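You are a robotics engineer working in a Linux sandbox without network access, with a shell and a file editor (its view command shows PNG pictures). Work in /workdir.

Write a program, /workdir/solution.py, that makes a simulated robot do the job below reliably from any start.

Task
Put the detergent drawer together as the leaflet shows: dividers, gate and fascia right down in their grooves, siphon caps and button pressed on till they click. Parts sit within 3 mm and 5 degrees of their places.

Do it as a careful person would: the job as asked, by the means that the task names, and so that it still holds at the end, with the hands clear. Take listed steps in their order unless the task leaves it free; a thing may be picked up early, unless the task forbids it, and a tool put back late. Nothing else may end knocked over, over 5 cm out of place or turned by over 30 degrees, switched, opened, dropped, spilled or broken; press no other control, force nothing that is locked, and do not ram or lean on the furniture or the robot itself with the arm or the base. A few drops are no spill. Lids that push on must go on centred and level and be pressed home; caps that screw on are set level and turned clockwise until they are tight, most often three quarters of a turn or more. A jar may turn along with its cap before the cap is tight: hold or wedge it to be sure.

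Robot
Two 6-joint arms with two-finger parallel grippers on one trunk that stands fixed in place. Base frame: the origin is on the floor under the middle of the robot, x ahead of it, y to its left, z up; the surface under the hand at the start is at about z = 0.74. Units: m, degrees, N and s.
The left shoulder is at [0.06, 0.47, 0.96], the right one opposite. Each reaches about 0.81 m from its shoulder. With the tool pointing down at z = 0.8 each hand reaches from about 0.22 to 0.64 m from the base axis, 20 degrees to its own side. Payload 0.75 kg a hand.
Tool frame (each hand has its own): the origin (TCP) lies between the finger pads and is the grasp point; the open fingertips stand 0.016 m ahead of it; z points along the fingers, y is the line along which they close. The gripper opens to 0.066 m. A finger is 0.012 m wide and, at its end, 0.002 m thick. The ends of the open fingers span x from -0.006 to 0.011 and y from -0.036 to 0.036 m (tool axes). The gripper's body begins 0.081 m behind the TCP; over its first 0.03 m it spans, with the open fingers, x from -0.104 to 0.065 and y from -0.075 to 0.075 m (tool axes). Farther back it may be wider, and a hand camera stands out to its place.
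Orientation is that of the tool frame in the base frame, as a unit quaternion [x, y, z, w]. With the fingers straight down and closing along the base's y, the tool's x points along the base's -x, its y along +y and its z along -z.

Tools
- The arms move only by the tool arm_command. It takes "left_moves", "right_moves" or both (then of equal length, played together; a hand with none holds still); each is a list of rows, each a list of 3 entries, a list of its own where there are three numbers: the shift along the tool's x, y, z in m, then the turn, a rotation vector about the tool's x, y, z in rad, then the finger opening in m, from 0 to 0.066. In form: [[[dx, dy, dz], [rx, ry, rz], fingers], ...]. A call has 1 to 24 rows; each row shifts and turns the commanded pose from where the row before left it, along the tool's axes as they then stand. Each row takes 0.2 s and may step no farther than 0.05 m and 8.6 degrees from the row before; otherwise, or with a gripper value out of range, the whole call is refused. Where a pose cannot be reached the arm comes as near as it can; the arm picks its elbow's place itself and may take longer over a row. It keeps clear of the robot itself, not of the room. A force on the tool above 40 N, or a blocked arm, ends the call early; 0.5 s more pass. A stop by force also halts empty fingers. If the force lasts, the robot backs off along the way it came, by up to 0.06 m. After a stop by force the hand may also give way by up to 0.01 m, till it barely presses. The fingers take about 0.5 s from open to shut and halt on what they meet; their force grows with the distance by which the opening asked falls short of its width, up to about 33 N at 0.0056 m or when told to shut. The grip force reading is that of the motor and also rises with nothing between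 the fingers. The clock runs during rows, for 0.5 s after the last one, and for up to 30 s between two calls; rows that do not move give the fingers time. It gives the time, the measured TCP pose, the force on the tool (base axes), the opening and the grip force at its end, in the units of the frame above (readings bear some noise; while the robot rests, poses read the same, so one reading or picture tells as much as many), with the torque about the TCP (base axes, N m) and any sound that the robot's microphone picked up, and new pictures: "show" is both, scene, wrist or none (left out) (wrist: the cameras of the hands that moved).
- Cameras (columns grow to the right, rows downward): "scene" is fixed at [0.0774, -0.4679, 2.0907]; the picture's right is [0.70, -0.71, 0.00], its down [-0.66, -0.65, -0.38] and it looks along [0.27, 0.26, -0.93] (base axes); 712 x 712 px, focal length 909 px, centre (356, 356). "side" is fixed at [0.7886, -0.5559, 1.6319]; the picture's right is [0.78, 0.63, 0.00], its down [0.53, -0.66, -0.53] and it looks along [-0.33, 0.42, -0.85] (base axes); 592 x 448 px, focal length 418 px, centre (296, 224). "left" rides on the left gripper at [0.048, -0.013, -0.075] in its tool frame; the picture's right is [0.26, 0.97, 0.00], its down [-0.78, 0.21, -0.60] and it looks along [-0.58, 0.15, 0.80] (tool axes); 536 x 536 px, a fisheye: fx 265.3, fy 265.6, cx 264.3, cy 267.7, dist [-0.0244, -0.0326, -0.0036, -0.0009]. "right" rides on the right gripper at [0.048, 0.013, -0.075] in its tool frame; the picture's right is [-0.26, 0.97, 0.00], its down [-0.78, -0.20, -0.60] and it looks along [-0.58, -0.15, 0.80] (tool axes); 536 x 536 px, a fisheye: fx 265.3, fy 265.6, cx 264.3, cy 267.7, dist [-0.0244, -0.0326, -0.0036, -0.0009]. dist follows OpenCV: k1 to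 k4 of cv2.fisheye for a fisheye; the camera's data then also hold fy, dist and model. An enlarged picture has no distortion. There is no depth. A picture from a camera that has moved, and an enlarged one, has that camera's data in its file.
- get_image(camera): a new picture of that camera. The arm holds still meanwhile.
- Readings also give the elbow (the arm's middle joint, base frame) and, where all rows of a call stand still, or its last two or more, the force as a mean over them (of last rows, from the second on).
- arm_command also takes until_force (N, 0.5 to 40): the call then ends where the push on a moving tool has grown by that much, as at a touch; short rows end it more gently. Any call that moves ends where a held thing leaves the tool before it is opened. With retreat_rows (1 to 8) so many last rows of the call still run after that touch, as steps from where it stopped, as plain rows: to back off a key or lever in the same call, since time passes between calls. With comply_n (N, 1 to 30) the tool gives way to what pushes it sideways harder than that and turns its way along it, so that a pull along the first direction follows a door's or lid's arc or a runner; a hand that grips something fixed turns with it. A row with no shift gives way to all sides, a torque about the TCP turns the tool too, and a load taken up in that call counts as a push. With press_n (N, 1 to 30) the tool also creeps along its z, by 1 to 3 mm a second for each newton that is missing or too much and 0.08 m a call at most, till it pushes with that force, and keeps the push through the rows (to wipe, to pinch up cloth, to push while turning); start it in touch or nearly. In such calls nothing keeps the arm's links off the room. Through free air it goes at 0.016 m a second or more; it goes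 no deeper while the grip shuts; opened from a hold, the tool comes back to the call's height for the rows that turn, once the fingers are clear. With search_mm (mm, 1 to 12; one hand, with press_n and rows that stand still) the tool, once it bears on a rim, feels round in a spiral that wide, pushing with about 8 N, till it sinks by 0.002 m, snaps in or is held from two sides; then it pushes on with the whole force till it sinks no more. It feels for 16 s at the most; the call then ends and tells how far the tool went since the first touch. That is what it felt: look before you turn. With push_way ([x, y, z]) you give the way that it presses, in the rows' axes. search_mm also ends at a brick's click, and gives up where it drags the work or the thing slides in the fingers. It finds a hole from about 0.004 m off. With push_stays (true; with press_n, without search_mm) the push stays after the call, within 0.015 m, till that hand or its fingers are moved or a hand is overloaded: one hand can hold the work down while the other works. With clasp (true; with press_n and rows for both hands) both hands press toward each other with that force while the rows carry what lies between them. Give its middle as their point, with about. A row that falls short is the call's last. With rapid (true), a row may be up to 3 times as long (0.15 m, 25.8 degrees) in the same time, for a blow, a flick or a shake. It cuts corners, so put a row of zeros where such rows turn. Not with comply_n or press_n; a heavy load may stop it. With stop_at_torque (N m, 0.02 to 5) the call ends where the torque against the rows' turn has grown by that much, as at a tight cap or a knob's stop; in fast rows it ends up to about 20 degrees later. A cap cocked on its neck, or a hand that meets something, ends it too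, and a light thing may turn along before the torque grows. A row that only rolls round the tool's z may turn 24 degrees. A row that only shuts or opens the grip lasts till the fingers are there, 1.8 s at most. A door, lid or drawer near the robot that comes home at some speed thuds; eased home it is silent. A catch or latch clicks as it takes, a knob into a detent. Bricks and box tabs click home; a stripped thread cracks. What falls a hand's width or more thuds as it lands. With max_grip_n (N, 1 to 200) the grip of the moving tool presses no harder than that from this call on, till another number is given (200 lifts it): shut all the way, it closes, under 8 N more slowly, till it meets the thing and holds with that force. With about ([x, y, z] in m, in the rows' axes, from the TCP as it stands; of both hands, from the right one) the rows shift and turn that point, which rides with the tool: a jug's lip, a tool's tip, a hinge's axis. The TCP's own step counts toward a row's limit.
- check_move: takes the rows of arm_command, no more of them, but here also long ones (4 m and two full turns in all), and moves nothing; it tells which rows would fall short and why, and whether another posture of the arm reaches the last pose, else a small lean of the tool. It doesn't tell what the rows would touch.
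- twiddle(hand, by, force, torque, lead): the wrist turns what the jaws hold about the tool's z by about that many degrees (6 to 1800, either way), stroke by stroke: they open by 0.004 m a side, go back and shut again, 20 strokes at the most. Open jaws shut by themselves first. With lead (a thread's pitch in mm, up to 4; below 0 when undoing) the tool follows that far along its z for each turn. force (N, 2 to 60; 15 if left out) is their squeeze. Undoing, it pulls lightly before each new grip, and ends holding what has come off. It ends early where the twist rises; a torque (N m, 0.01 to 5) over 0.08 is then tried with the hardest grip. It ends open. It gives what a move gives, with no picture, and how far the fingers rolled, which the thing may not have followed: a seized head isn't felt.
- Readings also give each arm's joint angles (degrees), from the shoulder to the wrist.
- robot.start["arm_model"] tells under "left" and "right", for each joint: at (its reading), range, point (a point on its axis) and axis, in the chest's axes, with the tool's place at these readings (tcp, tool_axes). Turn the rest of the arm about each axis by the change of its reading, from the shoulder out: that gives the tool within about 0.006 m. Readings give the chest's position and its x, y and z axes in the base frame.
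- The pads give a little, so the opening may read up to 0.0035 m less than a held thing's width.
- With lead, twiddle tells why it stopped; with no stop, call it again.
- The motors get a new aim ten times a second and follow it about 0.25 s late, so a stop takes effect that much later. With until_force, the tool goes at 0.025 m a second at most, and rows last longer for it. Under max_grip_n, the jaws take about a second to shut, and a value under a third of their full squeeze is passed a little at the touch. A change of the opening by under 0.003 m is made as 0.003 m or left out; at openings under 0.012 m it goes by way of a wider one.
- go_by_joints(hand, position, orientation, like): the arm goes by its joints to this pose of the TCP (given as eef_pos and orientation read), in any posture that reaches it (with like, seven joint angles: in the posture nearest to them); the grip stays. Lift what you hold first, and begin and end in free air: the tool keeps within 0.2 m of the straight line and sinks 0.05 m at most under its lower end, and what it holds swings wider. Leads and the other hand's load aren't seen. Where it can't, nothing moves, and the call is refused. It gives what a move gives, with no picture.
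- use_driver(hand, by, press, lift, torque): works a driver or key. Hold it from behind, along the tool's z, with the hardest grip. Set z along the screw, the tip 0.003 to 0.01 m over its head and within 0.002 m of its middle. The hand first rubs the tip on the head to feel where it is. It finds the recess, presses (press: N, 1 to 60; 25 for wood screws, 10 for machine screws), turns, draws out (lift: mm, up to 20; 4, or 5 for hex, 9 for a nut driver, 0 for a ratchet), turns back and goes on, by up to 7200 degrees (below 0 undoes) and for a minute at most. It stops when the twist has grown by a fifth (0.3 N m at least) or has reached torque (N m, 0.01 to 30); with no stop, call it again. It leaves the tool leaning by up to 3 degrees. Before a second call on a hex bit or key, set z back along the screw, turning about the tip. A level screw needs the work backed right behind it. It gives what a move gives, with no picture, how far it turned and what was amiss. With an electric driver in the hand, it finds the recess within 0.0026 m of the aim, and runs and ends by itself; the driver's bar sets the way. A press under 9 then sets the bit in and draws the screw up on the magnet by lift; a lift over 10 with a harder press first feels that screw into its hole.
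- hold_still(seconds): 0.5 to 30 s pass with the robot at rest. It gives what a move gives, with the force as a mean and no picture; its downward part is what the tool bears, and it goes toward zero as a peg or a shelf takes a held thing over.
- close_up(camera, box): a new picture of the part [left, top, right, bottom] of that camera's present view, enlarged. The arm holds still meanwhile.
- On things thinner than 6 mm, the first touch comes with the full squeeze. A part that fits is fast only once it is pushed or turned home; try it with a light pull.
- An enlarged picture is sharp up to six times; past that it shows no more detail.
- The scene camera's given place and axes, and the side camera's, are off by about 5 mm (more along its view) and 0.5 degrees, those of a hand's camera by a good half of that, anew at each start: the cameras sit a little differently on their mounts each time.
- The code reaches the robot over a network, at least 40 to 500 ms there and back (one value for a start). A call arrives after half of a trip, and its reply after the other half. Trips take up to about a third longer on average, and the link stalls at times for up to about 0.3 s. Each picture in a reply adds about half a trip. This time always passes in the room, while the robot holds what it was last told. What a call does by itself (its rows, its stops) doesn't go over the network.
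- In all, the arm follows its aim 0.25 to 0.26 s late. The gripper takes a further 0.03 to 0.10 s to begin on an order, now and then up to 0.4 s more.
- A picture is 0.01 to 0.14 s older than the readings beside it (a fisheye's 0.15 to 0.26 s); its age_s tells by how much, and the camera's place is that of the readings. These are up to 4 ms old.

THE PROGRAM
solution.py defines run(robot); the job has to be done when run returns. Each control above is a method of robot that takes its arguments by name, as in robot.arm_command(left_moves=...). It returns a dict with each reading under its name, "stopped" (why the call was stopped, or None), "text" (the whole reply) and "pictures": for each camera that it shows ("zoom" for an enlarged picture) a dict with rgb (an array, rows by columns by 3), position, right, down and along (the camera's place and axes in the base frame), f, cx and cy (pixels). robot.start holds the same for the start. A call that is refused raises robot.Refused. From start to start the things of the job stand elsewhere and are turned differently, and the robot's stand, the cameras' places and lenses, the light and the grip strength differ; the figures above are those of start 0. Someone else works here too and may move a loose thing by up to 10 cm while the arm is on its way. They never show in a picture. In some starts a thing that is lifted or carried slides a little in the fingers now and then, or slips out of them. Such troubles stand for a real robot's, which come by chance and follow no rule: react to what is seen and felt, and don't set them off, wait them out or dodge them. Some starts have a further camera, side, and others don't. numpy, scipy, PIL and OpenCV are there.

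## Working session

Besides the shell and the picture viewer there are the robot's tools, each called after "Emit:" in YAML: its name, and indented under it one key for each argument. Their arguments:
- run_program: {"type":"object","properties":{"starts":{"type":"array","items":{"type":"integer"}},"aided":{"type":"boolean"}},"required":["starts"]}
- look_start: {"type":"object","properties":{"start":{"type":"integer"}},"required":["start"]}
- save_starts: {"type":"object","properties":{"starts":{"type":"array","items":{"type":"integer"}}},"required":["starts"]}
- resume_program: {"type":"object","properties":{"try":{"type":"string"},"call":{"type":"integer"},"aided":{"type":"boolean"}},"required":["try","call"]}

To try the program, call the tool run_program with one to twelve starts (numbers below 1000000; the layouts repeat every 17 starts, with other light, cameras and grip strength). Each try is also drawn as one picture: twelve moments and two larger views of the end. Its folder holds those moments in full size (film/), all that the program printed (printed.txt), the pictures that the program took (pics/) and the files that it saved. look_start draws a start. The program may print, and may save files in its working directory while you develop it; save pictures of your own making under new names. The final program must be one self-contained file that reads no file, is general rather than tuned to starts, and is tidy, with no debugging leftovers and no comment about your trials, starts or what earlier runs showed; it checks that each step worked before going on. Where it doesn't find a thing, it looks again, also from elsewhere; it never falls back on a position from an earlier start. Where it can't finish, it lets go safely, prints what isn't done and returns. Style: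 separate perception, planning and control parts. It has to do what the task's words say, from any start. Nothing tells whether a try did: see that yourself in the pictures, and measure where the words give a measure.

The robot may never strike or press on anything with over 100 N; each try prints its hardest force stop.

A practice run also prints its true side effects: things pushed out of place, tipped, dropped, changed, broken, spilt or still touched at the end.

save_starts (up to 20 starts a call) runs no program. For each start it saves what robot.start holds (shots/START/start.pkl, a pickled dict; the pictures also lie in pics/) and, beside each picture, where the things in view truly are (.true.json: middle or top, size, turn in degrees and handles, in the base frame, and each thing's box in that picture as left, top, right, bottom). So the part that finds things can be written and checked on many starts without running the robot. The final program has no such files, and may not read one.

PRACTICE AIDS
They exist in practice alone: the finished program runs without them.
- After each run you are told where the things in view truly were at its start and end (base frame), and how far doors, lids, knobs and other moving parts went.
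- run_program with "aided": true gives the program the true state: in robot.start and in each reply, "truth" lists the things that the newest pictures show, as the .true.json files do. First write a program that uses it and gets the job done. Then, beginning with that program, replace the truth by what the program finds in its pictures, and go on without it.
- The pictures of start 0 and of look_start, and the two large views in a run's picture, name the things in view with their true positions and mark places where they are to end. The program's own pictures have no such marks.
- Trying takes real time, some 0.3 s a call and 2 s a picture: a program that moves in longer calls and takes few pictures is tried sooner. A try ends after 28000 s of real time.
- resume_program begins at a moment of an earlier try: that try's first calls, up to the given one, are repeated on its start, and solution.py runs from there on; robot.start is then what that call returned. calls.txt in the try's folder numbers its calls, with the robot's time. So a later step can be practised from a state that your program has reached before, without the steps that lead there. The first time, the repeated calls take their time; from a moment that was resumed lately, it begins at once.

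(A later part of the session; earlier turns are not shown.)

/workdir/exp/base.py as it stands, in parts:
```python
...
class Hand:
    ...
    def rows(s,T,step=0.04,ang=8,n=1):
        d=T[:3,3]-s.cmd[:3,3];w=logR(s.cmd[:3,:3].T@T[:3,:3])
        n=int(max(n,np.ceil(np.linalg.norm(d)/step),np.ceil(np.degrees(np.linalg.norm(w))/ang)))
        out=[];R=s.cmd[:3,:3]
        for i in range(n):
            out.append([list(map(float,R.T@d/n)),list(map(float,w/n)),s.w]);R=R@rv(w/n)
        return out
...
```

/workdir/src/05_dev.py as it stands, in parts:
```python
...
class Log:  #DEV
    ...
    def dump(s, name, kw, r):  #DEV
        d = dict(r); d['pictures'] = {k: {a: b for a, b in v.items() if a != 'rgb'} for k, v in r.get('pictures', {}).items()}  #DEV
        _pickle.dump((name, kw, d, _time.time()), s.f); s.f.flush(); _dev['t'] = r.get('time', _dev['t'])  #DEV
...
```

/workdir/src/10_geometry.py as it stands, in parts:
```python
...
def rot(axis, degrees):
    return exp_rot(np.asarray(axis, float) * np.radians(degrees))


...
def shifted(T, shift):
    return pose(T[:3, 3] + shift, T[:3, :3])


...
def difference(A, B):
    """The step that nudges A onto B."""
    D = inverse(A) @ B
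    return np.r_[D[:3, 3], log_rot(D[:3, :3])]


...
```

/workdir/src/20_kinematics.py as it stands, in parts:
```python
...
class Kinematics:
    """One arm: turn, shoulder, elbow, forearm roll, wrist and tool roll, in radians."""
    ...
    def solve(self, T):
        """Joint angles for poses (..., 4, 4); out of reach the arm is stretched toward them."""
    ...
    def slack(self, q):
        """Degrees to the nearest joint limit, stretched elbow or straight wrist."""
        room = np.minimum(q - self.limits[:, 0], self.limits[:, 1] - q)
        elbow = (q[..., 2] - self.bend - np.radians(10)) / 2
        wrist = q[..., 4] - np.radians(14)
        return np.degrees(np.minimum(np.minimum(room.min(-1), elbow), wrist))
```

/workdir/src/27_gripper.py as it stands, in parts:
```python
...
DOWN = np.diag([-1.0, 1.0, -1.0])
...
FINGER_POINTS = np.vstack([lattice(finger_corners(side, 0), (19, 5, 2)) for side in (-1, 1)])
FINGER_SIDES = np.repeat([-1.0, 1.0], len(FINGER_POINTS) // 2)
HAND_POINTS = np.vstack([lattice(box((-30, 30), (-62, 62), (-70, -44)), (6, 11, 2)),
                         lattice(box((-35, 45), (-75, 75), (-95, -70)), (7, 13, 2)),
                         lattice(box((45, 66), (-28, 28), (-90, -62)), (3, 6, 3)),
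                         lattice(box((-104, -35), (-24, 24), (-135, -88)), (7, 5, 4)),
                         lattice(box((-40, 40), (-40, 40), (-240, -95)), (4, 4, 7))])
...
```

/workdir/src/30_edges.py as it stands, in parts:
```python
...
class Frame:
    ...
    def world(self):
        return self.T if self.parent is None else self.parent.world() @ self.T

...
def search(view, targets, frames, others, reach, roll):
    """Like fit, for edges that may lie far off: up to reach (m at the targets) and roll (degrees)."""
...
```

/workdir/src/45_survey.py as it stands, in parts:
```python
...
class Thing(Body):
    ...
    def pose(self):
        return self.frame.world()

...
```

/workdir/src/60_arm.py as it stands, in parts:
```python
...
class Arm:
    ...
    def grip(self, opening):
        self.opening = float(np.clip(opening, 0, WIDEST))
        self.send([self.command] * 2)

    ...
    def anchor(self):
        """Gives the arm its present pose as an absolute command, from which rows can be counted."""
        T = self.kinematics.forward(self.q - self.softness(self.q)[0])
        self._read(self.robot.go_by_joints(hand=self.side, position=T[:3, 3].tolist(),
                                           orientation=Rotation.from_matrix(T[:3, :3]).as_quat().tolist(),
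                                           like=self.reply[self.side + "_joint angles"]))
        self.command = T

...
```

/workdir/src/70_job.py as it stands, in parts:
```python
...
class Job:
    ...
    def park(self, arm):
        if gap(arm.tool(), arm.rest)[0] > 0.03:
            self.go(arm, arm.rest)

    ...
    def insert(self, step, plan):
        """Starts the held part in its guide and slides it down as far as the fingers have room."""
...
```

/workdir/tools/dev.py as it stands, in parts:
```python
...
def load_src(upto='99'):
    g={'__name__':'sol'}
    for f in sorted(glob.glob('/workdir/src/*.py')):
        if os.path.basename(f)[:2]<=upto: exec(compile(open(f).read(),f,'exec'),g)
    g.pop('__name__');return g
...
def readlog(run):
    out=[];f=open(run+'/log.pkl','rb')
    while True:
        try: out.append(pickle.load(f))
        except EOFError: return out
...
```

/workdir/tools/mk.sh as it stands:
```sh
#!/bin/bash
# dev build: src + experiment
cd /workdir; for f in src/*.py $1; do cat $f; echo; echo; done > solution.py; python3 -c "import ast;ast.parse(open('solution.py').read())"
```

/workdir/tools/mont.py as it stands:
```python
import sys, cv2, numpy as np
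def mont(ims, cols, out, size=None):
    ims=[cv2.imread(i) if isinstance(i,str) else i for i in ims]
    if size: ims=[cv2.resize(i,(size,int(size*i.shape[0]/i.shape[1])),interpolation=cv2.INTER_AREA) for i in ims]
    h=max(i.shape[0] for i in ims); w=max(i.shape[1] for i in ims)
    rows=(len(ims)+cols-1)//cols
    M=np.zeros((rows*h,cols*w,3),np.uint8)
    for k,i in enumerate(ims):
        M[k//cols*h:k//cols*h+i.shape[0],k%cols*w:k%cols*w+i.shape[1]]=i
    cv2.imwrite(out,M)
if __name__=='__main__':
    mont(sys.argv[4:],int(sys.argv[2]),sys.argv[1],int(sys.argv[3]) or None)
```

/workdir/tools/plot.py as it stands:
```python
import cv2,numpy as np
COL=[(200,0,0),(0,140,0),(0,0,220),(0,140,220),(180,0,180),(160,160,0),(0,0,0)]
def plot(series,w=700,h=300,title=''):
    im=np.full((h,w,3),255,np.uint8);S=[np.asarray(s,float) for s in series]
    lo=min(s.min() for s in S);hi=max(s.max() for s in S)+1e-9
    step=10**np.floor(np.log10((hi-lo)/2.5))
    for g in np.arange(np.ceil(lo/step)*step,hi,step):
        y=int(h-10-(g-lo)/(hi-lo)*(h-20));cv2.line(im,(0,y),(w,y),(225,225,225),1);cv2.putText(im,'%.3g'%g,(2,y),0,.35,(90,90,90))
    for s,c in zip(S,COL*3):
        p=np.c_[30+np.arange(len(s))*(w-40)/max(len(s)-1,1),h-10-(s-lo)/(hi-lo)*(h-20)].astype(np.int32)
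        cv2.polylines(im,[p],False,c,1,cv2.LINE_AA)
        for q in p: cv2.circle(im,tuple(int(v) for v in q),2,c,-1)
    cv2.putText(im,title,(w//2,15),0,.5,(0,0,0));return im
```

```bash
cd /workdir; cut -c1-150 runs/023_start8/notes.txt | grep -v "find\|survey" | awk '/aim/{n++; next} {if(n){print "   (" n " aims)"; n=0}; print}' | head -230
```

```text
[5 4s] mount left 0.95 [-0.16 -0.89  4.72  0.19 -0.13 -0.  ]
[11 16s] mount right 0.95 [0.67 2.48 1.11 0.07 0.02 0.1 ]
[23 46s] look 1 [ 5.09  0.71 -0.1   0.14  0.68  0.76] drawe:0.67 sipho:0.81 cover:0.29 cap:0.54 cap:0.63 butto:0.51 long :0.84
[23 46s] plan long divider right -1.59 lean 22.0 [19.27  0.   40.4 ] rise 0.0
[27 54s] look 2 [ 0.57 -0.93 -0.21 -0.9  -1.07 -0.16] sipho:0.75 cover:0.49 long :0.81
   (1 aims)
[29 57s] look 3 [-0.1   0.33 -0.4  -0.16 -0.27  0.04] sipho:0.74 cover:0.72 long :0.82
[29 57s] take miss [ 0.98 -2.74  2.98  0.36  0.46  0.07]
   (1 aims)
[30 60s] take miss [ 0.55  0.44 -1.21  0.1  -0.11 -0.06]
[31 61s] gripped 0.002 32.6
[33 64s]   in hand [ 0.1  -0.08 -0.   -0.46  0.09  0.65]
[33 64s] look 4 [-0.71  0.72  0.77  0.78  0.93  0.25] sipho:0.81 cover:0.63 cap:0.66 cap:0.53 long :0.76
[35 70s]   in hand [-0.13 -0.01  0.16  0.32  0.08 -0.3 ]
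[35 70s] look 5 [ 1.23 -0.77 -0.19  0.55  0.24  0.15] drawe:0.73 divid:0.78 gate:0.22 long :0.75 short:0.75
[35 70s] rel [-20.74   1.53  31.4  -20.6   -1.37  38.63]
[35 70s] checkpoint hover
   (1 aims)
[37 74s] look 6 [-0.07 -0.47  0.13  0.06  0.15  0.14] drawe:0.77 divid:0.73 long :0.67 short:0.68
[37 74s] rel [-6.66  0.21  5.18 -6.6  -0.74 10.15]
   (1 aims)
[39 77s] look 7 [-0.   -0.15 -0.1  -0.04  0.   -0.  ] drawe:0.79 divid:0.69 long :0.69 short:0.66
[39 77s] rel [-4.6   0.16  2.75 -4.5   0.85  9.52]
[41 80s]   in hand [ 0.01 -0.   -0.   -0.02  0.01 -0.02]
[41 80s] look 8 [ 0.09 -0.71  0.2  -0.01 -0.01  0.27] drawe:0.78 divid:0.62 long :0.66
[41 80s] rel [  1.1   -0.35 -10.17   1.21  -0.93  -3.07]
[43 84s]   in hand [ 0.05  0.03 -0.06  0.21 -0.17  0.01]
[43 84s] look 9 [-0.03  0.03  0.09  0.1  -0.02  0.04] drawe:0.73 long :0.65
[43 84s] rel [  0.4    2.03 -42.46   0.4    1.96 -43.67]
[43 84s] down -0.020195004689055 [-3.1 -3.5 -1.2]
[46 89s] look 10 [-0.18 -0.22 -0.16 -0.04  0.02  0.27] drawe:0.79 divid:0.62 long :0.69
[46 89s] left at [ 0.41  2.51  0.27  3.33 -0.31  0.02]
[46 89s] checkpoint released
[52 110s] look 11 [ 3.22  4.33  3.1  -2.64 -1.94  0.86] drawe:0.53 divid:0.72 gate:0.47 fasci:0.64 short:0.69 short:0.59
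[52 110s] plan short divider left -1.75 lean 22.0 [ 5.27  0.   40.4 ] rise 0.0
[56 117s] look 12 [-0.11  0.24  0.81 -0.17 -0.06 -0.01] divid:0.65 gate:0.15 fasci:0.57 short:0.68 short:0.68
   (1 aims)
[58 120s] look 13 [ 0.31  0.04 -0.   -0.17 -0.18 -0.05] divid:0.69 gate:0.13 fasci:0.52 short:0.66 short:0.52
[58 120s] take miss [-1.77  0.63  0.46 -0.06  0.15 -0.1 ]
   (1 aims)
[59 123s] take miss [ 0.29  0.37  1.32  0.05  0.28 -0.15]
   (1 aims)
[60 125s] take miss [ 1.31  0.56 -0.29 -0.09  0.04 -0.07]
[61 127s] gripped 0.0018 32.9
[63 130s]   in hand [ 0.22 -0.05 -1.03 -0.35 -0.06 -0.35]
[63 130s] look 14 [-0.53  0.04  0.22  0.14  0.21 -0.02] divid:0.67 fasci:0.57 short:0.59 short:0.26
[67 144s]   in hand [ 0.06 -0.08 -0.56  0.01 -0.15  0.  ]
[67 144s] look 15 [ 0.91  0.8  -2.22 -0.32  0.26 -0.11] drawe:0.72 short:0.69
[67 144s] rel [ 3.78 21.68 30.95  3.81 21.47 35.6 ]
[67 144s] checkpoint hover
   (1 aims)
[69 147s] look 16 [ 0.1   0.33 -0.03  0.06 -0.03  0.04] drawe:0.67 short:0.62
[69 147s] rel [1.54 7.71 4.47 1.69 7.48 9.33]
   (1 aims)
[71 151s] look 17 [-0.04  0.15  0.13  0.   -0.07  0.01] drawe:0.65 short:0.61
[71 151s] rel [1.18 4.83 3.44 1.11 4.63 8.1 ]
   (1 aims)
[73 153s] look 18 [ 0.32  0.   -0.41 -0.02 -0.06 -0.01] drawe:0.65 short:0.64
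[73 153s] rel [1.09 4.13 2.41 1.29 3.92 7.08]
   (2 aims)
[76 159s] look 19 [-0.16 -0.11  0.12  0.02 -0.02  0.01] drawe:0.68 short:0.64
[76 159s] rel [1.26 4.25 2.85 1.48 4.04 7.56]
   (6 aims)
[83 173s] look 20 [ 0.09  0.1  -0.08  0.01 -0.05  0.02] drawe:0.67 short:0.60
[83 173s] rel [0.98 2.86 0.15 1.05 2.65 4.83]
[85 176s]   in hand [-0.11  0.02  0.21 -0.01 -0.46  0.05]
[85 176s] look 21 [-0.01  0.02  0.19 -0.04 -0.05 -0.02] drawe:0.64 short:0.50
[85 176s] rel [ 0.09 -0.39 -5.63  0.36 -0.58 -1.05]
[88 182s]   in hand [ 0.1  -0.05 -0.33  0.03  0.22 -0.01]
[88 182s] look 22 [ 0.03 -0.08 -0.06 -0.1   0.01 -0.05] drawe:0.78 short:0.69
[88 182s] rel [ 0.97 23.28 27.17  0.9  23.06 32.03]
   (1 aims)
[90 185s] look 23 [-0.05  0.31  0.07  0.09 -0.02  0.04] drawe:0.64 short:0.62
[90 185s] rel [ 2.14  6.64  5.8   2.2   6.45 10.35]
   (2 aims)
[93 190s] look 24 [ 0.03 -0.03 -0.05  0.01  0.03  0.01] drawe:0.68 short:0.59
[93 190s] rel [2.07 4.88 4.18 2.   4.64 9.27]
   (3 aims)
[97 198s] look 25 [ 0.05  0.09 -0.17  0.04 -0.05  0.02] drawe:0.57 short:0.58
[97 198s] rel [1.78 5.39 4.97 1.72 5.16 9.95]
   (3 aims)
[101 206s] look 26 [ 0.01 -0.11 -0.02 -0.03 -0.01 -0.  ] drawe:0.67 short:0.58
[101 206s] rel [1.76 3.37 0.37 1.63 3.17 4.92]
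   (1 aims)
[103 209s] look 27 [ 0.08  0.04  0.03  0.01  0.01 -0.01] drawe:0.67 short:0.61
[103 209s] rel [1.29 3.83 1.87 1.46 3.6  6.77]
   (1 aims)
[105 212s] look 28 [ 0.04  0.02 -0.03  0.01  0.02  0.  ] drawe:0.67 short:0.60
[105 212s] rel [1.19 2.96 3.01 1.28 2.76 7.56]
   (1 aims)
[107 215s] look 29 [-0.05  0.   -0.05 -0.02  0.   -0.01] drawe:0.67 short:0.62
[107 215s] rel [1.76 4.13 4.12 1.84 3.92 8.79]
   (1 aims)
[109 218s] look 30 [ 0.03  0.   -0.01  0.02 -0.07  0.  ] drawe:0.62 short:0.60
[109 218s] rel [1.37 4.29 1.69 1.47 4.06 6.59]
   (2 aims)
[112 223s] look 31 [ 0.06 -0.04 -0.07 -0.01  0.05  0.  ] drawe:0.68 short:0.60
[112 223s] rel [1.4  3.07 0.58 1.56 2.88 5.08]
[114 225s]   in hand [-0.08 -0.01 -0.03  0.09 -0.7   0.05]
[114 225s] look 32 [-0.04 -0.    0.07 -0.02 -0.02 -0.01] drawe:0.69 short:0.53
[114 225s] rel [-0.32 -0.44 -6.12 -0.   -0.6  -2.09]
[116 230s]   in hand [ 0.09  0.06 -0.11 -0.16  0.04 -0.03]
[116 230s] look 33 [0.2  0.87 0.01 0.04 0.09 0.09] drawe:0.75 short:0.46
[116 230s] rel [  0.4   -0.1  -40.61   0.08  -0.1  -40.16]
[116 230s] down -0.0015480524484156044 [-4.7  5.9  0.2]
[119 235s] look 34 [-0.58 -0.72 -0.16  0.03  0.06 -0.04] drawe:0.80 divid:0.68 sipho:0.60 short:0.44
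[119 235s] left at [-0.59 -0.73  3.7  -0.42  1.2   0.29]
[119 235s] checkpoint released
[123 247s] look 35 [ 0.9  -2.16 -0.78  0.49  0.29  0.14] drawe:0.67 divid:0.83 long :0.84 fasci:0.69 short:0.52
[123 247s] plan short divider left -5.54 lean 32.0 [ 2.04  0.   42.26] rise 0.0014106712807639976
[128 262s] look 36 [ 0.84 -0.94 -0.42  0.12  0.09  0.24] drawe:0.62 divid:0.73 fasci:0.27 short:0.48
   (1 aims)
[130 266s] look 37 [ 0.28 -0.14 -0.25 -0.09  0.07 -0.06] drawe:0.54 divid:0.69 fasci:0.23 short:0.47
[130 266s] take miss [-0.74 -0.6   0.47  0.03 -1.12 -0.17]
[131 268s] gripped 0.0018 33.1
[133 271s]   in hand [ 1.79  0.07 -1.38 -0.16 -1.11  0.24]
[133 271s] look 38 [-0.22 -0.68 -0.41 -0.13 -0.13  0.24] drawe:0.57 divid:0.71 gate:0.40 short:0.62
[136 282s]   in hand [ 0.04  0.   -0.28 -0.06 -0.14 -0.03]
[136 282s] look 39 [ 0.62 -0.21 -0.3   0.3   0.09 -0.27] drawe:0.72 long :0.57 short:0.64 short:0.73
[136 282s] rel [ 0.57 22.61 32.49  0.18 22.4  37.17]
[136 282s] checkpoint hover
   (1 aims)
[138 285s] look 40 [ 0.19 -0.25 -0.15  0.03 -0.07 -0.  ] drawe:0.76 long :0.61 short:0.58 short:0.70
[138 285s] rel [0.96 7.77 4.58 1.23 7.59 8.88]
   (3 aims)
[142 293s] look 41 [ 0.06  0.06  0.18  0.   -0.05 -0.02] drawe:0.77 long :0.60 short:0.57 short:0.71
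[142 293s] rel [0.31 5.34 2.89 0.38 5.14 7.53]
[144 296s]   in hand [ 0.51  0.04 -0.1   0.04  0.69 -0.4 ]
[144 296s] look 42 [ 0.01 -0.    0.02 -0.03 -0.04  0.02] drawe:0.73 long :0.66 short:0.60 short:0.70
[144 296s] rel [-0.24  0.37 -5.66 -1.01  0.21 -1.62]
[146 301s]   in hand [ 0.11 -0.05  0.2  -0.18  0.22  0.  ]
[146 301s] look 43 [ 0.21  0.31 -0.2   0.11 -0.16  0.13] drawe:0.69 long :0.50 short:0.57
[146 301s] rel [  0.69   0.66 -40.87  -0.15   0.65 -40.77]
[146 301s] down -0.0006114015581626386 [-3.6  5.9  0.2]
[149 305s] look 44 [ 0.26  0.19 -0.15  0.02  0.06 -0.01] drawe:0.71 sipho:0.64 long :0.58 short:0.60 short:0.42
[149 305s] left at [-0.73  0.83  1.68  0.54  0.71 -0.11]
[149 305s] checkpoint released
[152 312s] look 45 [ 0.43 -0.82 -0.37 -0.04  0.01 -0.01] divid:0.68 gate:0.56 fasci:0.57
[152 312s] plan gate left -1.24 lean 16.0 [ 4.52  0.   48.04] rise 0.0
[156 320s] look 46 [-0.05  0.28 -0.26  0.05  0.13  0.01] divid:0.74 gate:0.58 fasci:0.49
   (1 aims)
[158 323s] look 47 [ 0.08 -0.14  0.11 -0.04  0.05  0.01] divid:0.81 gate:0.53 fasci:0.48
[158 323s] take miss [ 0.75  0.87 -0.22 -0.23  0.39  0.39]
[159 325s] gripped 0.0022 32.7
[161 328s]   in hand [ 0.16 -0.01 -1.37 -0.1   1.2  -0.65]
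[161 328s] look 48 [-0.83  0.52 -0.54  0.38  0.51 -0.09] divid:0.62 gate:0.42
[165 341s]   in hand [-0.05 -0.15 -0.44  0.23 -1.09  0.34]
[165 341s] look 49 [ 1.95 -0.43 -0.05 -0.15 -0.18  0.16] drawe:0.71 divid:0.58 sipho:0.74 cover:0.64 gate:0.48 long :0.64 short:0.56 short:0.54
[165 341s] rel [ -0.7  -24.8   28.89  -1.07 -24.51  34.36]
[165 341s] checkpoint hover
   (1 aims)
[167 345s] look 50 [ 0.16  0.12 -0.3   0.03 -0.16  0.03] drawe:0.65 gate:0.43 long :0.74 short:0.45 short:0.47
[167 345s] rel [  4.37 -10.36   6.68   4.31 -10.12  11.77]
   (2 aims)
[170 351s] look 51 [-0.03 -0.11  0.09  0.04 -0.08  0.03] drawe:0.66 gate:0.38 long :0.71 short:0.47 short:0.48
[170 351s] rel [ 2.08 -4.9   4.16  1.92 -4.74  8.27]
   (4 aims)
[175 361s] look 52 [ 0.05 -0.03 -0.13 -0.04 -0.01 -0.  ] drawe:0.65 gate:0.39 long :0.76 short:0.48 short:0.50
[175 361s] rel [ 1.42 -5.43  2.33  1.24 -5.24  6.76]
   (1 aims)
[177 364s] look 53 [ 0.02  0.01  0.02 -0.01 -0.01 -0.01] drawe:0.67 gate:0.38 long :0.76 short:0.48 short:0.48
[177 364s] rel [ 1.29 -5.7   2.63  1.2  -5.51  7.04]
   (2 aims)
[180 369s] look 54 [ 0.11  0.08 -0.18  0.06 -0.06 -0.  ] drawe:0.68 gate:0.38 long :0.77 short:0.49 short:0.49
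[180 369s] rel [ 0.72 -6.24  3.34  0.89 -6.02  8.1 ]
[182 372s]   in hand [ 0.08 -0.03 -0.31 -0.11  0.04  0.01]
[182 372s] look 55 [-0.12 -0.01  0.43 -0.09  0.5  -0.01] drawe:0.47 gate:0.40 long :0.62 short:0.49 short:0.47
[182 372s] rel [ 0.39 -0.17 -7.99  0.08 -0.02 -4.  ]
[184 377s]   in hand [ 0.31  0.14  0.02  0.32  1.2  -0.33]
[184 377s] look 56 [ 0.02  0.04 -0.08 -0.03 -0.09 -0.01] drawe:0.70 cover:0.63 gate:0.24 long :0.69 short:0.50 short:0.55
[184 377s] rel [  0.16   1.41 -41.3    0.48   1.43 -42.77]
[184 377s] down -0.013967486289423237 [ 0.   0.5 -0.1]
[187 382s] look 57 [-0.8  -0.35 -0.22  0.03 -0.04  0.14] drawe:0.73 cover:0.66 gate:0.25 long :0.75 short:0.51 short:0.55
[187 382s] left at [-2.23  0.52  2.25  0.9   2.51  0.04]
[187 382s] checkpoint released
[191 394s] look 58 [ 3.09 -2.33 -0.41 -0.23  0.52  0.27] drawe:0.41 sipho:0.81 cover:0.71 cap:0.55 butto:0.38
[191 394s] plan cap right -3.7 lean 45.0 [ 5.8   0.   38.76] rise 0.012079239031268946
[195 400s] look 59 [ 0.07 -0.63 -0.28 -0.    0.12 -0.2 ] sipho:0.78 cover:0.74 cap:0.65
   (1 aims)
[197 402s] look 60 [-0.63  0.04 -0.19  0.12  0.28 -0.07] sipho:0.77 cover:0.70 cap:0.62
[197 402s] take miss [-40.02   5.78  67.59   3.26   1.68 -10.35]
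   (1 aims)
[198 405s] take miss [-46.34   1.04  62.83   3.16   1.59  -7.58]
   (1 aims)
[199 408s] take miss [-47.8   -5.64  60.53   4.09   1.54  -7.36]
   (1 aims)
[200 411s] take miss [-46.33   0.03  63.14   3.61   1.31  -7.58]
   (1 aims)
[201 413s] take miss [-48.14  -1.77  63.14   3.62   1.45  -7.27]
   (1 aims)
[202 416s] take miss [-47.03  -3.28  61.15   3.63   1.45  -7.27]
[203 417s] gripped 0.0 25.4
[205 420s]   in hand [-0.09 -0.   -0.01  0.   -0.55 -0.  ]
[205 420s] look 61 [ 0.61  1.73 -2.06  0.13  0.3   0.01] sipho:0.74 cover:0.66 cap:0.00
[207 427s]   in hand [-0.51  0.01  0.02 -0.1  -2.68 -0.05]
[207 427s] look 62 [-1.38 -0.59  1.55 -0.57 -0.17  0.12] drawe:0.74 divid:0.84 gate:0.72 long :0.67 fasci:0.70 short:0.60 short:0.61
[207 427s] rel [ 33.38  30.24 144.88  33.38  30.24 144.88]
[207 427s] checkpoint hover
   (1 aims)
[209 431s] look 63 [-0.24 -0.28  0.27 -0.15 -0.09  0.03] drawe:0.76 divid:0.86 gate:0.67 long :0.68 fasci:0.69 short:0.70 short:0.65
[209 431s] rel [ 34.73  31.52 113.46  34.73  31.52 113.46]
   (14 aims)
[227 490s]   in hand [0. 0. 0. 0. 0. 0.]
[227 490s] look 64 [-0.2   0.04  0.02 -0.1  -0.06  0.08] drawe:0.60 gate:0.76 long :0.71
[227 490s] rel [ 21.74  23.07 -12.13  21.74  23.07 -12.13]
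[230 498s]   in hand [ 0.09  0.    0.02 -0.01  0.59 -0.01]
[230 498s] look 65 [ 0.44 -0.15  0.41  0.03 -0.03  0.  ] drawe:0.75 divid:0.87 gate:0.65 long :0.67 fasci:0.72 short:0.56 short:0.62
[230 498s] rel [ 39.09  30.34 135.68  39.09  30.34 135.68]
   (1 aims)
[232 502s] look 66 [ 0.02 -0.06 -0.03 -0.06 -0.08  0.  ] drawe:0.72 divid:0.86 gate:0.69 long :0.63 fasci:0.58 short:0.65 short:0.64
[232 502s] rel [ 28.98  25.17 108.36  28.98  25.17 108.36]
   (14 aims)
[250 560s]   in hand [0. 0. 0. 0. 0. 0.]
[250 560s] look 67 [-0.2   0.01 -0.1  -0.06 -0.09  0.05] drawe:0.59 gate:0.77 long :0.71 short:0.62
[250 560s] rel [21.35 23.53 -6.23 21.35 23.53 -6.23]
[253 568s]   in hand [-0.17 -0.   -0.02  0.04 -1.07  0.02]
[253 568s] look 68 [ 0.24 -0.12  0.18 -0.01  0.03 -0.03] drawe:0.75 divid:0.85 gate:0.71 long :0.68 fasci:0.70 short:0.57 short:0.63
[253 568s] rel [ 36.93  30.53 140.64  36.93  30.53 140.64]
   (1 aims)
[255 572s] look 69 [ 0.21 -0.09  0.03 -0.03 -0.08  0.03] drawe:0.75 divid:0.86 gate:0.61 long :0.69 fasci:0.61 short:0.68 short:0.62
[255 572s] rel [ 29.83  25.81 107.76  29.83  25.81 107.76]
   (14 aims)
[273 630s]   in hand [0. 0. 0. 0. 0. 0.]
[273 630s] look 70 [-0.19  0.03 -0.08 -0.05 -0.06  0.04] drawe:0.59 gate:0.72 long :0.74
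[273 630s] rel [21.81 23.87 -7.54 21.81 23.87 -7.54]
[276 638s]   in hand [ 0.06  0.    0.01 -0.01  0.39 -0.  ]
[276 638s] look 71 [ 0.41  0.18  0.28  0.01 -0.01  0.02] drawe:0.73 divid:0.87 gate:0.69 long :0.63 fasci:0.70 short:0.58 short:0.64
[276 638s] rel [ 38.31  29.9  136.55  38.31  29.9  136.55]
   (1 aims)
[278 643s] look 72 [-0.06 -0.15 -0.25  0.01 -0.07 -0.02] drawe:0.74 divid:0.87 gate:0.65 long :0.65 fasci:0.60 short:0.67 short:0.66
```

```bash
cd /workdir && rm -f view/a.png && python3 tools/mont.py view/a.png 3 560 runs/023_start8/look0{20,21,34,58,59,60}.jpg && python3 - <<'E'
import sys;sys.path.insert(0,'tools')
from dev import *
L=readlog('runs/023_start8')
for i in range(188,200):
    n,kw,d,t=L[i]
    print(i,n,len(kw.get('right_moves',[])),d.get('right_joint angles'),d.get('right_eef_pos'))
print(L[196][2]['text'][-900:])
print(L[0][2]['arm_model']['right']['range'])
E
```

```text
188 arm_command 0 [91.6, -20.7, 0.0, 109.0, -1.2, 92.4, -0.8] [0.0571, -0.2233, 1.0709]
189 arm_command 2 [91.6, -20.7, 0.0, 109.0, -1.2, 92.4, -0.8] [0.0571, -0.2231, 1.0708]
190 arm_command 18 [70.6, 13.8, 0.0, 133.3, -54.6, 58.8, -35.2] [0.2793, -0.2657, 0.8446]
191 close_up 0 None None
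192 arm_command 5 [70.9, 13.8, 0.0, 133.4, -53.8, 58.9, -34.5] [0.2762, -0.267, 0.8432]
193 arm_command 2 [71.1, 14.1, 0.0, 133.6, -54.2, 58.8, -34.1] [0.276, -0.2666, 0.8421]
194 arm_command 9 [71.4, 14.3, 0.0, 133.0, -51.9, 59.4, -31.8] [0.2707, -0.2673, 0.8404]
195 close_up 0 None None
196 arm_command 9 [71.8, 14.4, 0.0, 132.5, -50.8, 59.3, -29.8] [0.268, -0.2637, 0.8399]
197 close_up 0 None None
198 arm_command 9 [70.7, 13.9, 0.0, 133.6, -52.0, 58.8, -32.3] [0.2725, -0.2714, 0.8401]
199 arm_command 9 [70.4, 13.7, 0.0, 134.2, -51.6, 59.0, -32.8] [0.2712, -0.277, 0.8391]
 0.2225, 1.0664]
left_orientation: [0.716, 0.698, -0.015, -0.017]
left_wrist_force: [-0.5, -0.2, -0.6]
left_wrist_torque: [0.0, -0.02, 0.01]
left_width: 0.013
left_grip_force: 0.0
left_joint angles: [90.0, -21.0, 0.0, 110.1, 2.6, 91.1, -1.5]
left_elbow: [0.06, 0.5219, 1.261]
right_eef_pos: [0.268, -0.2637, 0.8399]
right_orientation: [0.869, -0.327, 0.362, 0.08]
right_wrist_force: [-0.3, 0.7, 2.2]
right_wrist_torque: [-0.08, 0.01, -0.14]
right_width: 0.0288
right_grip_force: 0.0
right_joint angles: [71.8, 14.4, 0.0, 132.5, -50.8, 59.3, -29.8]
right_elbow: [0.101, -0.3439, 1.236]
right hand out of reach, approached as far as the arm can: row 4 (row 4: the arm would meet the robot's body; short by 0.015 m and 2.0 degrees)
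right joints allow a turn about the tool's z of: [200.0, -140.0]
chest position: [-0.0001, -0.0001, 0.9599]
chest axes: [[1.0, 0.0, 0.0], [0.0, 1.0, 0.0], [0.0, 0.0, 1.0]]
[[-175.0, 175.0], [-104.0, 70.0], [0.0, 0.0], [2.0, 178.0], [-175.0, 175.0], [-105.0, 126.0], [-175.0, 175.0]]
```

View /workdir/view/a.png

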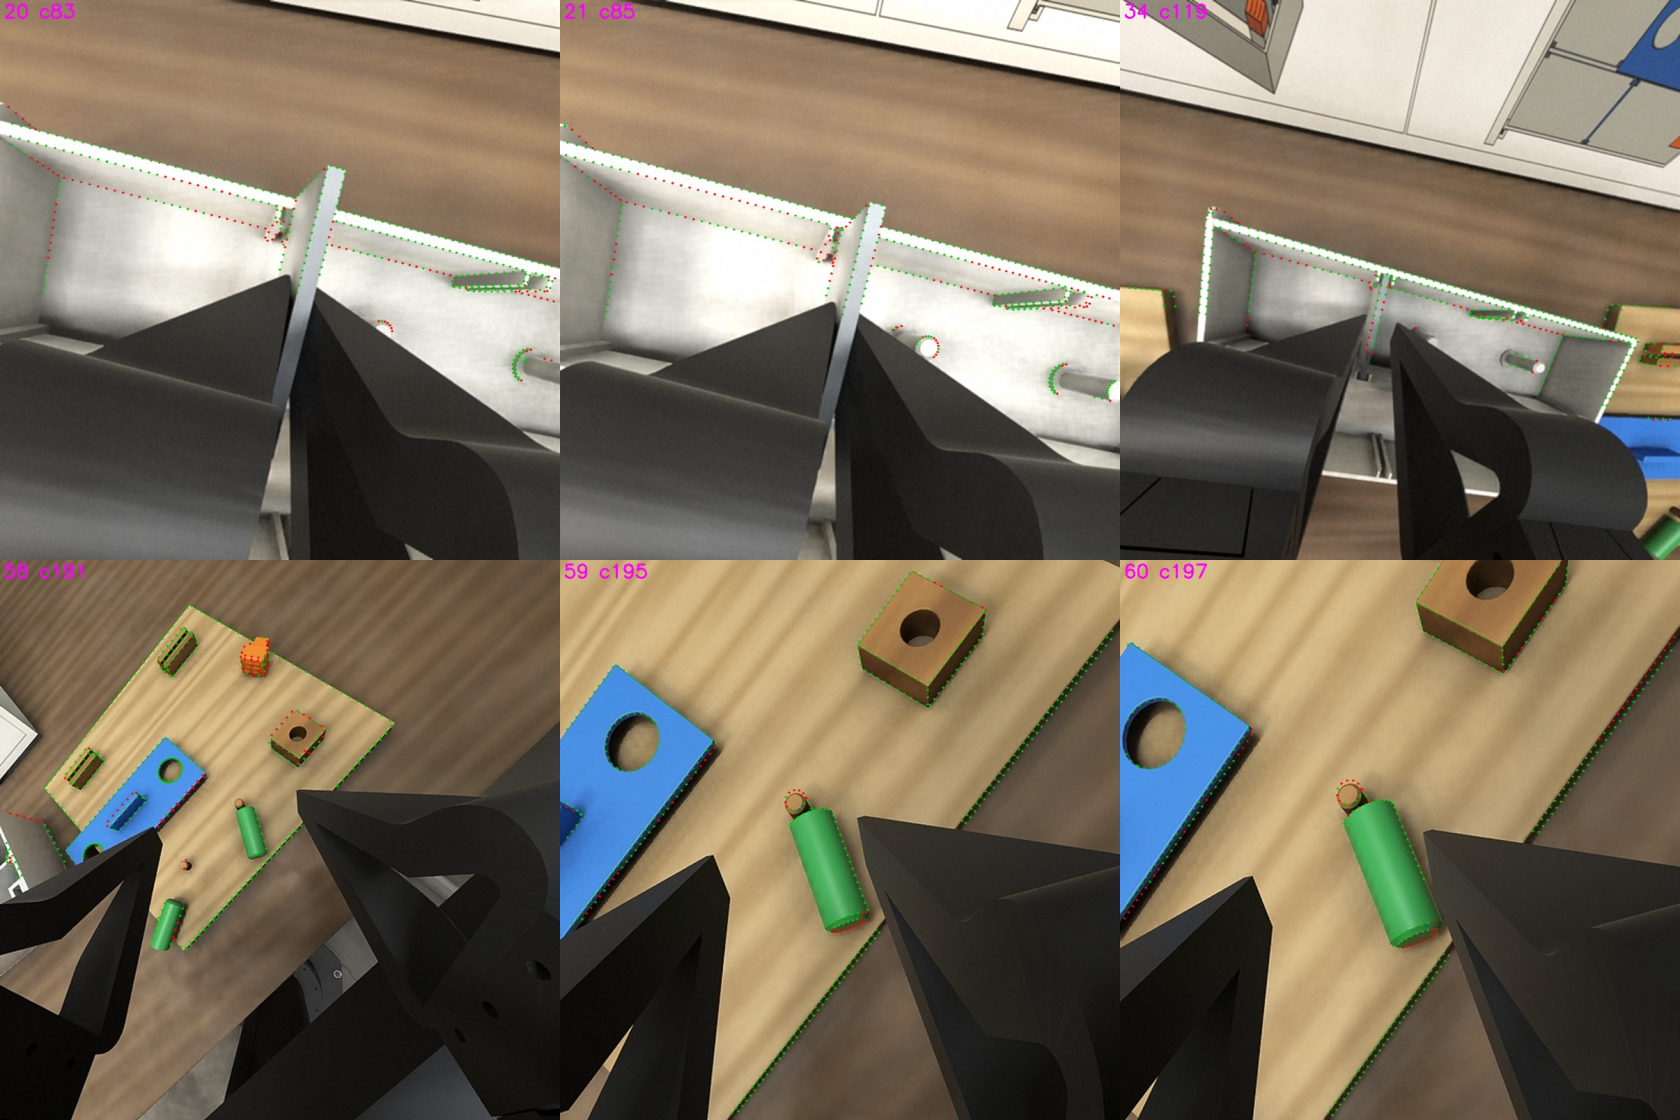

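```bash
cd /workdir && cat > exp/e18.py <<'E'
def run(robot):
    import pickle
    J=Job(robot);out=[];rng=np.random.default_rng(0)
    for a in J.arms: a.anchor();a.grip(0.03)
    J.world.things=[]
    J.park(J.arms[0])
    a=J.arms[1]
    for k in range(500):
        az=rng.uniform(-180,180) if k%3==0 else rng.uniform(-90,90);ln=rng.uniform(0,62)
        d=np.array([np.cos(np.radians(az)),np.sin(np.radians(az)),0])
        R=rot(np.cross(d,Z),ln)@rot(Z,rng.uniform(-180,180))@DOWN
        if abs(R[2,1])>0.35: continue
        p=np.array([0.42,rng.uniform(-0.6,0.05),rng.uniform(0.76,0.87)])
        Ts=[pose(p-X*0.0125*i,R) for i in range(23)]
        if a.kinematics.slack(a.kinematics.solve(Ts[0]))<3: continue
        cur=a.command;rows=[]
        for T in Ts:
            s=difference(cur,T);rows.append([s[:3].tolist(),s[3:].tolist(),0.03]);cur=T
        try: r=robot.check_move(right_moves=rows)
        except robot.Refused as e: out.append((Ts,str(e)));continue
        out.append((Ts,r['text']))
        if len(out)==1: print({k:v for k,v in r.items() if k!='pictures'})
    pickle.dump(out,open('probe.pkl','wb'))
E
tools/mk.sh exp/e18.py
```

```text
(no output)
```

Emit:
run_program:
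  starts: [8]
  aided: true

```text
start 8: the program ran to its end; ended at 114 s after 270 calls; force stops 0; side effects: none; picture: runs/024_start8/film.png
truly, at the start (base frame, m): detergent drawer middle [0.449, -0.004, 0.764], turned -99.0 degrees; long divider middle [0.477, -0.29, 0.771], turned -88.0 degrees; short divider middle [0.42, 0.249, 0.771], turned -89.0 degrees; short divider middle [0.421, 0.184, 0.771], turned -89.0 degrees; liquid gate middle [0.31, 0.215, 0.776], turned -89.0 degrees; softener cover middle [0.393, -0.221, 0.759], turned 90.0 degrees; drawer fascia middle [0.369, 0.316, 0.784], turned -89.0 degrees; siphon cap middle [0.295, -0.18, 0.757], turned -47.0 degrees; siphon cap middle [0.296, -0.282, 0.757], turned 143.0 degrees; release button middle [0.404, -0.403, 0.757], turned -68.0 degrees; divider board middle [0.37, 0.254, 0.75], turned -89.0 degrees; drawer leaflet middle [0.679, 0.007, 0.873], turned -92.0 degrees; yellow t-shirt middle [0.625, 0.514, 0.775], its own corners (two of the hem, then the upper outer ends) [[0.63, 0.594, 0.742], [0.648, 0.518, 0.741], [0.527, 0.497, 0.741], [0.698, 0.574, 0.743]], the middle of its top edge [0.572, 0.422, 0.742], 17% lying open; siphon board middle [0.392, -0.293, 0.751], turned -88.0 degrees
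truly, at the end (base frame, m): detergent drawer middle [0.449, -0.004, 0.764], turned -99.0 degrees; long divider middle [0.477, -0.29, 0.771], turned -88.0 degrees; short divider middle [0.42, 0.249, 0.771], turned -89.0 degrees; short divider middle [0.421, 0.184, 0.771], turned -89.0 degrees; liquid gate middle [0.31, 0.215, 0.776], turned -89.0 degrees; softener cover middle [0.393, -0.221, 0.759], turned 90.0 degrees; drawer fascia middle [0.369, 0.316, 0.784], turned -89.0 degrees; siphon cap middle [0.295, -0.18, 0.757], turned -47.0 degrees; siphon cap middle [0.296, -0.282, 0.757], turned 143.0 degrees; release button middle [0.404, -0.403, 0.757], turned -68.0 degrees; siphon board middle [0.392, -0.293, 0.751], turned -88.0 degrees
{'stopped': None, 'text': "right hand would fall short: row 21, 22, 23 (row 21: the arm would meet the robot's body; short by 0.012 m and 0.0 degrees; no clear posture reaches the last pose from here)", 'right hand would fall short': "row 21, 22, 23 (row 21: the arm would meet the robot's body; short by 0.012 m and 0.0 degrees; no clear posture reaches the last pose from here)", 'truth': [{'name': 'detergent drawer', 'centre': [0.449, -0.004, 0.764], 'size': [0.23, 0.126, 0.048], 'yaw': -99.0, 'tilt': 0, 'foot_top_z': [0.74, 0.788]}, {'name': 'long divider', 'centre': [0.477, -0.29, 0.771], 'size': [0.223, 0.011, 0.044], 'yaw': -88.0, 'tilt': 0, 'foot_top_z': [0.749, 0.793]}, {'name': 'short divider', 'centre': [0.42, 0.249, 0.771], 'size': [0.003, 0.053, 0.044], 'yaw': -89.0, 'tilt': 0, 'foot_top_z': [0.749, 0.793]}, {'name': 'short divider', 'centre': [0.421, 0.184, 0.771], 'size': [0.003, 0.053, 0.044], 'yaw': -89.0, 'tilt': 0, 'foot_top_z': [0.749, 0.793]}, {'name': 'liquid gate', 'centre': [0.31, 0.215, 0.776], 'size': [0.003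, 0.053, 0.054], 'yaw': -89.0, 'tilt': 0, 'foot_top_z': [0.749, 0.803]}, {'name': 'softener cover', 'centre': [0.393, -0.221, 0.759], 'size': [0.15, 0.058, 0.021], 'yaw': 90.0, 'tilt': 0, 'foot_top_z': [0.749, 0.77]}, {'name': 'drawer fascia', 'centre': [0.369, 0.316, 0.784], 'size': [0.019, 0.15, 0.07], 'yaw': -89.0, 'tilt': 0, 'foot_top_z': [0.749, 0.819]}, {'name': 'siphon cap', 'centre': [0.295, -0.18, 0.757], 'size': [0.016, 0.016, 0.04], 'yaw': -47.0, 'tilt': 90, 'foot_top_z': [0.749, 0.765]}, {'name': 'siphon cap', 'centre': [0.296, -0.282, 0.757], 'size': [0.016, 0.016, 0.04], 'yaw': 143.0, 'tilt': 90, 'foot_top_z': [0.749, 0.765]}, {'name': 'release button', 'centre': [0.404, -0.403, 0.757], 'size': [0.016, 0.022, 0.026], 'yaw': -68.0, 'tilt': 90, 'foot_top_z': [0.749, 0.765]}, {'name': 'siphon board', 'centre': [0.392, -0.293, 0.751], 'size': [0.25, 0.24, 0.022], 'yaw': -88.0, 'tilt': 0, 'foot_top_z': [0.74, 0.762]}]}
```

```bash
cd /workdir && cat > exp/body.py <<'E'
import sys,re;sys.path.insert(0,'tools')
from dev import *
from plot import plot
globals().update(load_src('27'))
L=readlog('runs/023_start8');st=L[0][2]
K=Kinematics(st['arm_model']['right'],np.array(st['chest position']))
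D=pickle.load(open('runs/024_start8/probe.pkl','rb'))
import collections
print(collections.Counter(re.sub(r'[\d.,]+ ?','',t)[:150] for _,t in D).most_common(12))
hit=[];free=[]
for Ts,t in D:
    m=re.search(r"\(row (\d+): ([^;]*); short by ([\d.]+)",t)
    k=int(m.group(1))-1 if m else 23
    free+=Ts[:k]
    if m and 'body' in m.group(2) and k>0: hit.append(shifted(Ts[k],X*min(float(m.group(3)),0.0125)))
hit=np.array(hit);free=np.array(free)
pickle.dump((hit,free),open('exp/body.pkl','wb'))
print(len(hit),len(free))
w=hit[:,:3,3]-0.2*hit[:,:3,2];wf=free[:,:3,3]-0.2*free[:,:3,2]
im=np.full((700,1500,3),255,np.uint8)
def P(p,c,r):
    cv2.circle(im,(int(750-(p[1]+0.65)*1000+0),int(650-(p[0]+0.15)*1000)),r,c,-1)
    cv2.circle(im,(int(900+(p[0]+0.1)*1000),int(650-(p[2]-0.7)*1500)),r,c,-1)
for p in wf:P(p,(0,200,0),1)
for p in w:P(p,(0,0,255),3)
for p in hit[:,:3,3]:P(p,(255,0,0),2)
for y in np.arange(-0.6,0.11,0.1): cv2.putText(im,'%.1f'%y,(int(750-(y+0.65)*1000),690),0,0.4,(0,0,0))
for x in np.arange(-0.1,0.5,0.1): cv2.putText(im,'%.1f'%x,(0,int(650-(x+0.15)*1000)),0,0.4,(0,0,0));cv2.putText(im,'%.1f'%x,(int(900+(x+0.1)*1000),690),0,0.4,(0,0,0))
for z in np.arange(0.7,1.15,0.1): cv2.putText(im,'%.1f'%z,(860,int(650-(z-0.7)*1500)),0,0.4,(0,0,0))
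cv2.imwrite('view/a.png',im)
E
rm -f view/a.png; python3 exp/body.py
```

```text
[("right hand would fall short: row (row : the arm would meet the robot's body; short by m and degrees; no clear posture reaches the last pose from here)", 203), ('right hand would fall short: row (row : joint at its end (is at the shoulder); short by m and degrees; no clear posture reaches the last pose from her', 36), ('every row is in reach', 19), ("right hand would fall short: row (row : the arm would meet the robot's body; short by m and degrees; no clear posture reaches the last pose from here;", 5), ('right hand would fall short: row (row : joint at its end (is at the shoulder); short by m and degrees; another posture of the arm reaches the last pos', 2)]
208 3916
```

View /workdir/view/a.png

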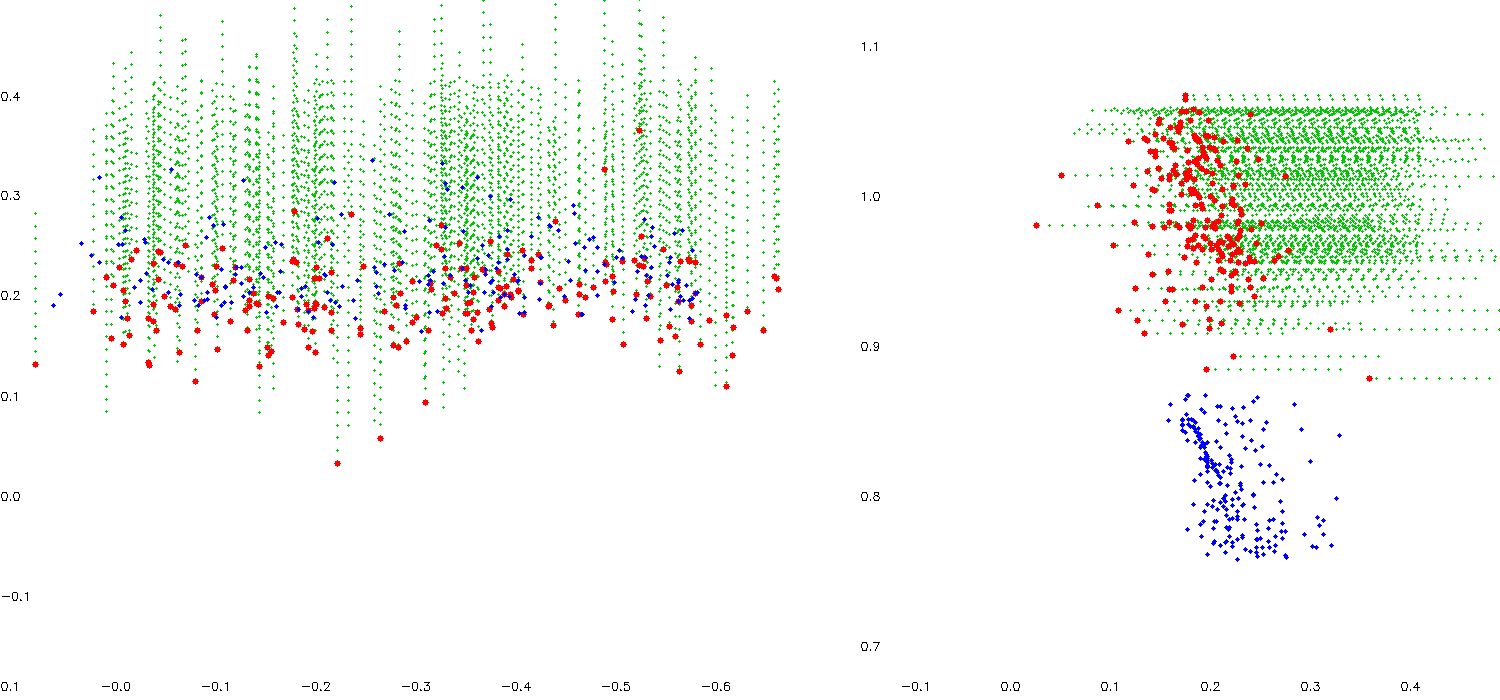

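```bash
cd /workdir && cat > exp/body2.py <<'E'
import sys,re;sys.path.insert(0,'tools')
from dev import *
globals().update(load_src('27'))
from scipy.optimize import minimize
hit,free=pickle.load(open('exp/body.pkl','rb'))
pts=np.vstack([HAND_POINTS,FINGER_POINTS[::7]+0.015*FINGER_SIDES[::7,None]*Y])
P=pts@np.swapaxes(hit[:,:3,:3],1,2)+hit[:,None,:3,3]
def dist(P,a,b):
    dx=P[...,0]-a;dz=P[...,2]-b
    return (np.hypot(np.maximum(dx,0),np.maximum(dz,0))+np.minimum(np.maximum(dx,dz),0))
best=[]
for a in np.arange(0.05,0.22,0.01):
    for b in np.arange(0.75,1.0,0.01):
        d=dist(P,a,b).min(1);best.append((np.subtract(*np.percentile(d,[85,15])),a,b,np.median(d),d.max(),d.min()))
best.sort();print(np.array(best[:8]))
_,a,b,*_=best[0]
d=dist(P,a,b);k=d.argmin(1);d=d.min(1)
print(np.percentile(d,[0,5,25,50,75,95,100]))
for i in np.argsort(-d)[:14]: print(round(d[i],3),hit[i,:3,3],hit[i,:3,2],hit[i,:3,0],pts[k[i]]*1000,P[i,k[i]])
im=np.full((600,1400,3),255,np.uint8)
for i in range(len(hit)):
    p=P[i,k[i]]
    cv2.circle(im,(int(50-p[1]*1000+100),int(550-d[i]*4000-100)),3,(0,0,255),-1)
    cv2.circle(im,(int(900+p[0]*1500),int(550-(p[2]-0.7)*1500)),3,(255,0,0),-1)
cv2.imwrite('view/a.png',im)
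E
rm -f view/a.png; python3 exp/body2.py
```

```text
[[ 0.02  0.19  0.85 -0.01  0.05 -0.03]
 [ 0.02  0.2   0.86 -0.02  0.04 -0.04]
 [ 0.02  0.21  0.87 -0.03  0.03 -0.05]
 [ 0.02  0.18  0.85 -0.01  0.05 -0.03]
 [ 0.02  0.19  0.86 -0.02  0.04 -0.04]
 [ 0.02  0.2   0.87 -0.03  0.03 -0.05]
 [ 0.02  0.21  0.88 -0.04  0.02 -0.06]
 [ 0.02  0.18  0.84 -0.    0.06 -0.02]]
[-0.03 -0.03 -0.02 -0.01 -0.01  0.01  0.05]
0.045 [ 0.29 -0.47  0.86] [ 0.44  0.03 -0.9 ] [0.87 0.25 0.44] [-104.  -24.  -88.] [ 0.16 -0.48  0.9 ]
0.042 [ 0.26 -0.48  0.87] [ 0.38  0.19 -0.9 ] [0.75 0.51 0.42] [-30. -62. -44.] [ 0.18 -0.45  0.89]
0.03 [ 0.24 -0.57  0.85] [ 0.15 -0.28 -0.95] [ 0.98 -0.08  0.17] [-30. -62. -44.] [ 0.21 -0.5   0.87]
0.024 [ 0.25 -0.41  0.84] [ 0.21  0.05 -0.98] [ 0.96 -0.19  0.2 ] [-30.  62. -44.] [ 0.2  -0.46  0.87]
0.02 [ 0.22 -0.47  0.86] [ 0.32  0.26 -0.91] [-0.95  0.05 -0.32] [ 15.42 -32.45 -20.67] [ 0.2  -0.51  0.87]
0.019 [ 0.24 -0.41  0.81] [-0.02  0.   -1.  ] [ 1.   -0.06 -0.02] [-30.  62. -44.] [ 0.21 -0.47  0.86]
0.015 [ 0.22 -0.39  0.86] [ 0.12  0.07 -0.99] [0.86 0.5  0.14] [ -4.5  -19.52   9.33] [ 0.2  -0.37  0.85]
0.015 [ 0.23 -0.55  0.86] [ 0.07 -0.56 -0.83] [ 0.42  0.77 -0.48] [ 30. -62. -44.] [ 0.19 -0.48  0.86]
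0.014 [ 0.24 -0.44  0.85] [ 0.42 -0.31 -0.85] [-0.9  -0.05 -0.43] [ 30.  62. -44.] [ 0.2  -0.37  0.86]
0.013 [ 0.24 -0.5   0.86] [ 0.06 -0.65 -0.76] [ 0.04 -0.75  0.65] [-104.   24.  -88.] [ 0.2  -0.37  0.85]
0.012 [ 0.22 -0.42  0.85] [ 0.05  0.   -1.  ] [0.82 0.58 0.04] [ -3.82 -25.27  -4.  ] [ 0.2  -0.4   0.86]
0.011 [ 0.26 -0.43  0.85] [ 0.15  0.56 -0.81] [0.73 0.49 0.48] [-104.   24.  -88.] [ 0.19 -0.55  0.86]
0.008 [ 0.2  -0.5   0.87] [ 0.23  0.31 -0.92] [-0.81 -0.46 -0.36] [ 5.38 15.   16.  ] [ 0.2  -0.48  0.86]
0.007 [ 0.24 -0.42  0.83] [ 0.25  0.13 -0.96] [ 0.64 -0.77  0.06] [-30.  62. -44.] [ 0.17 -0.45  0.86]
```

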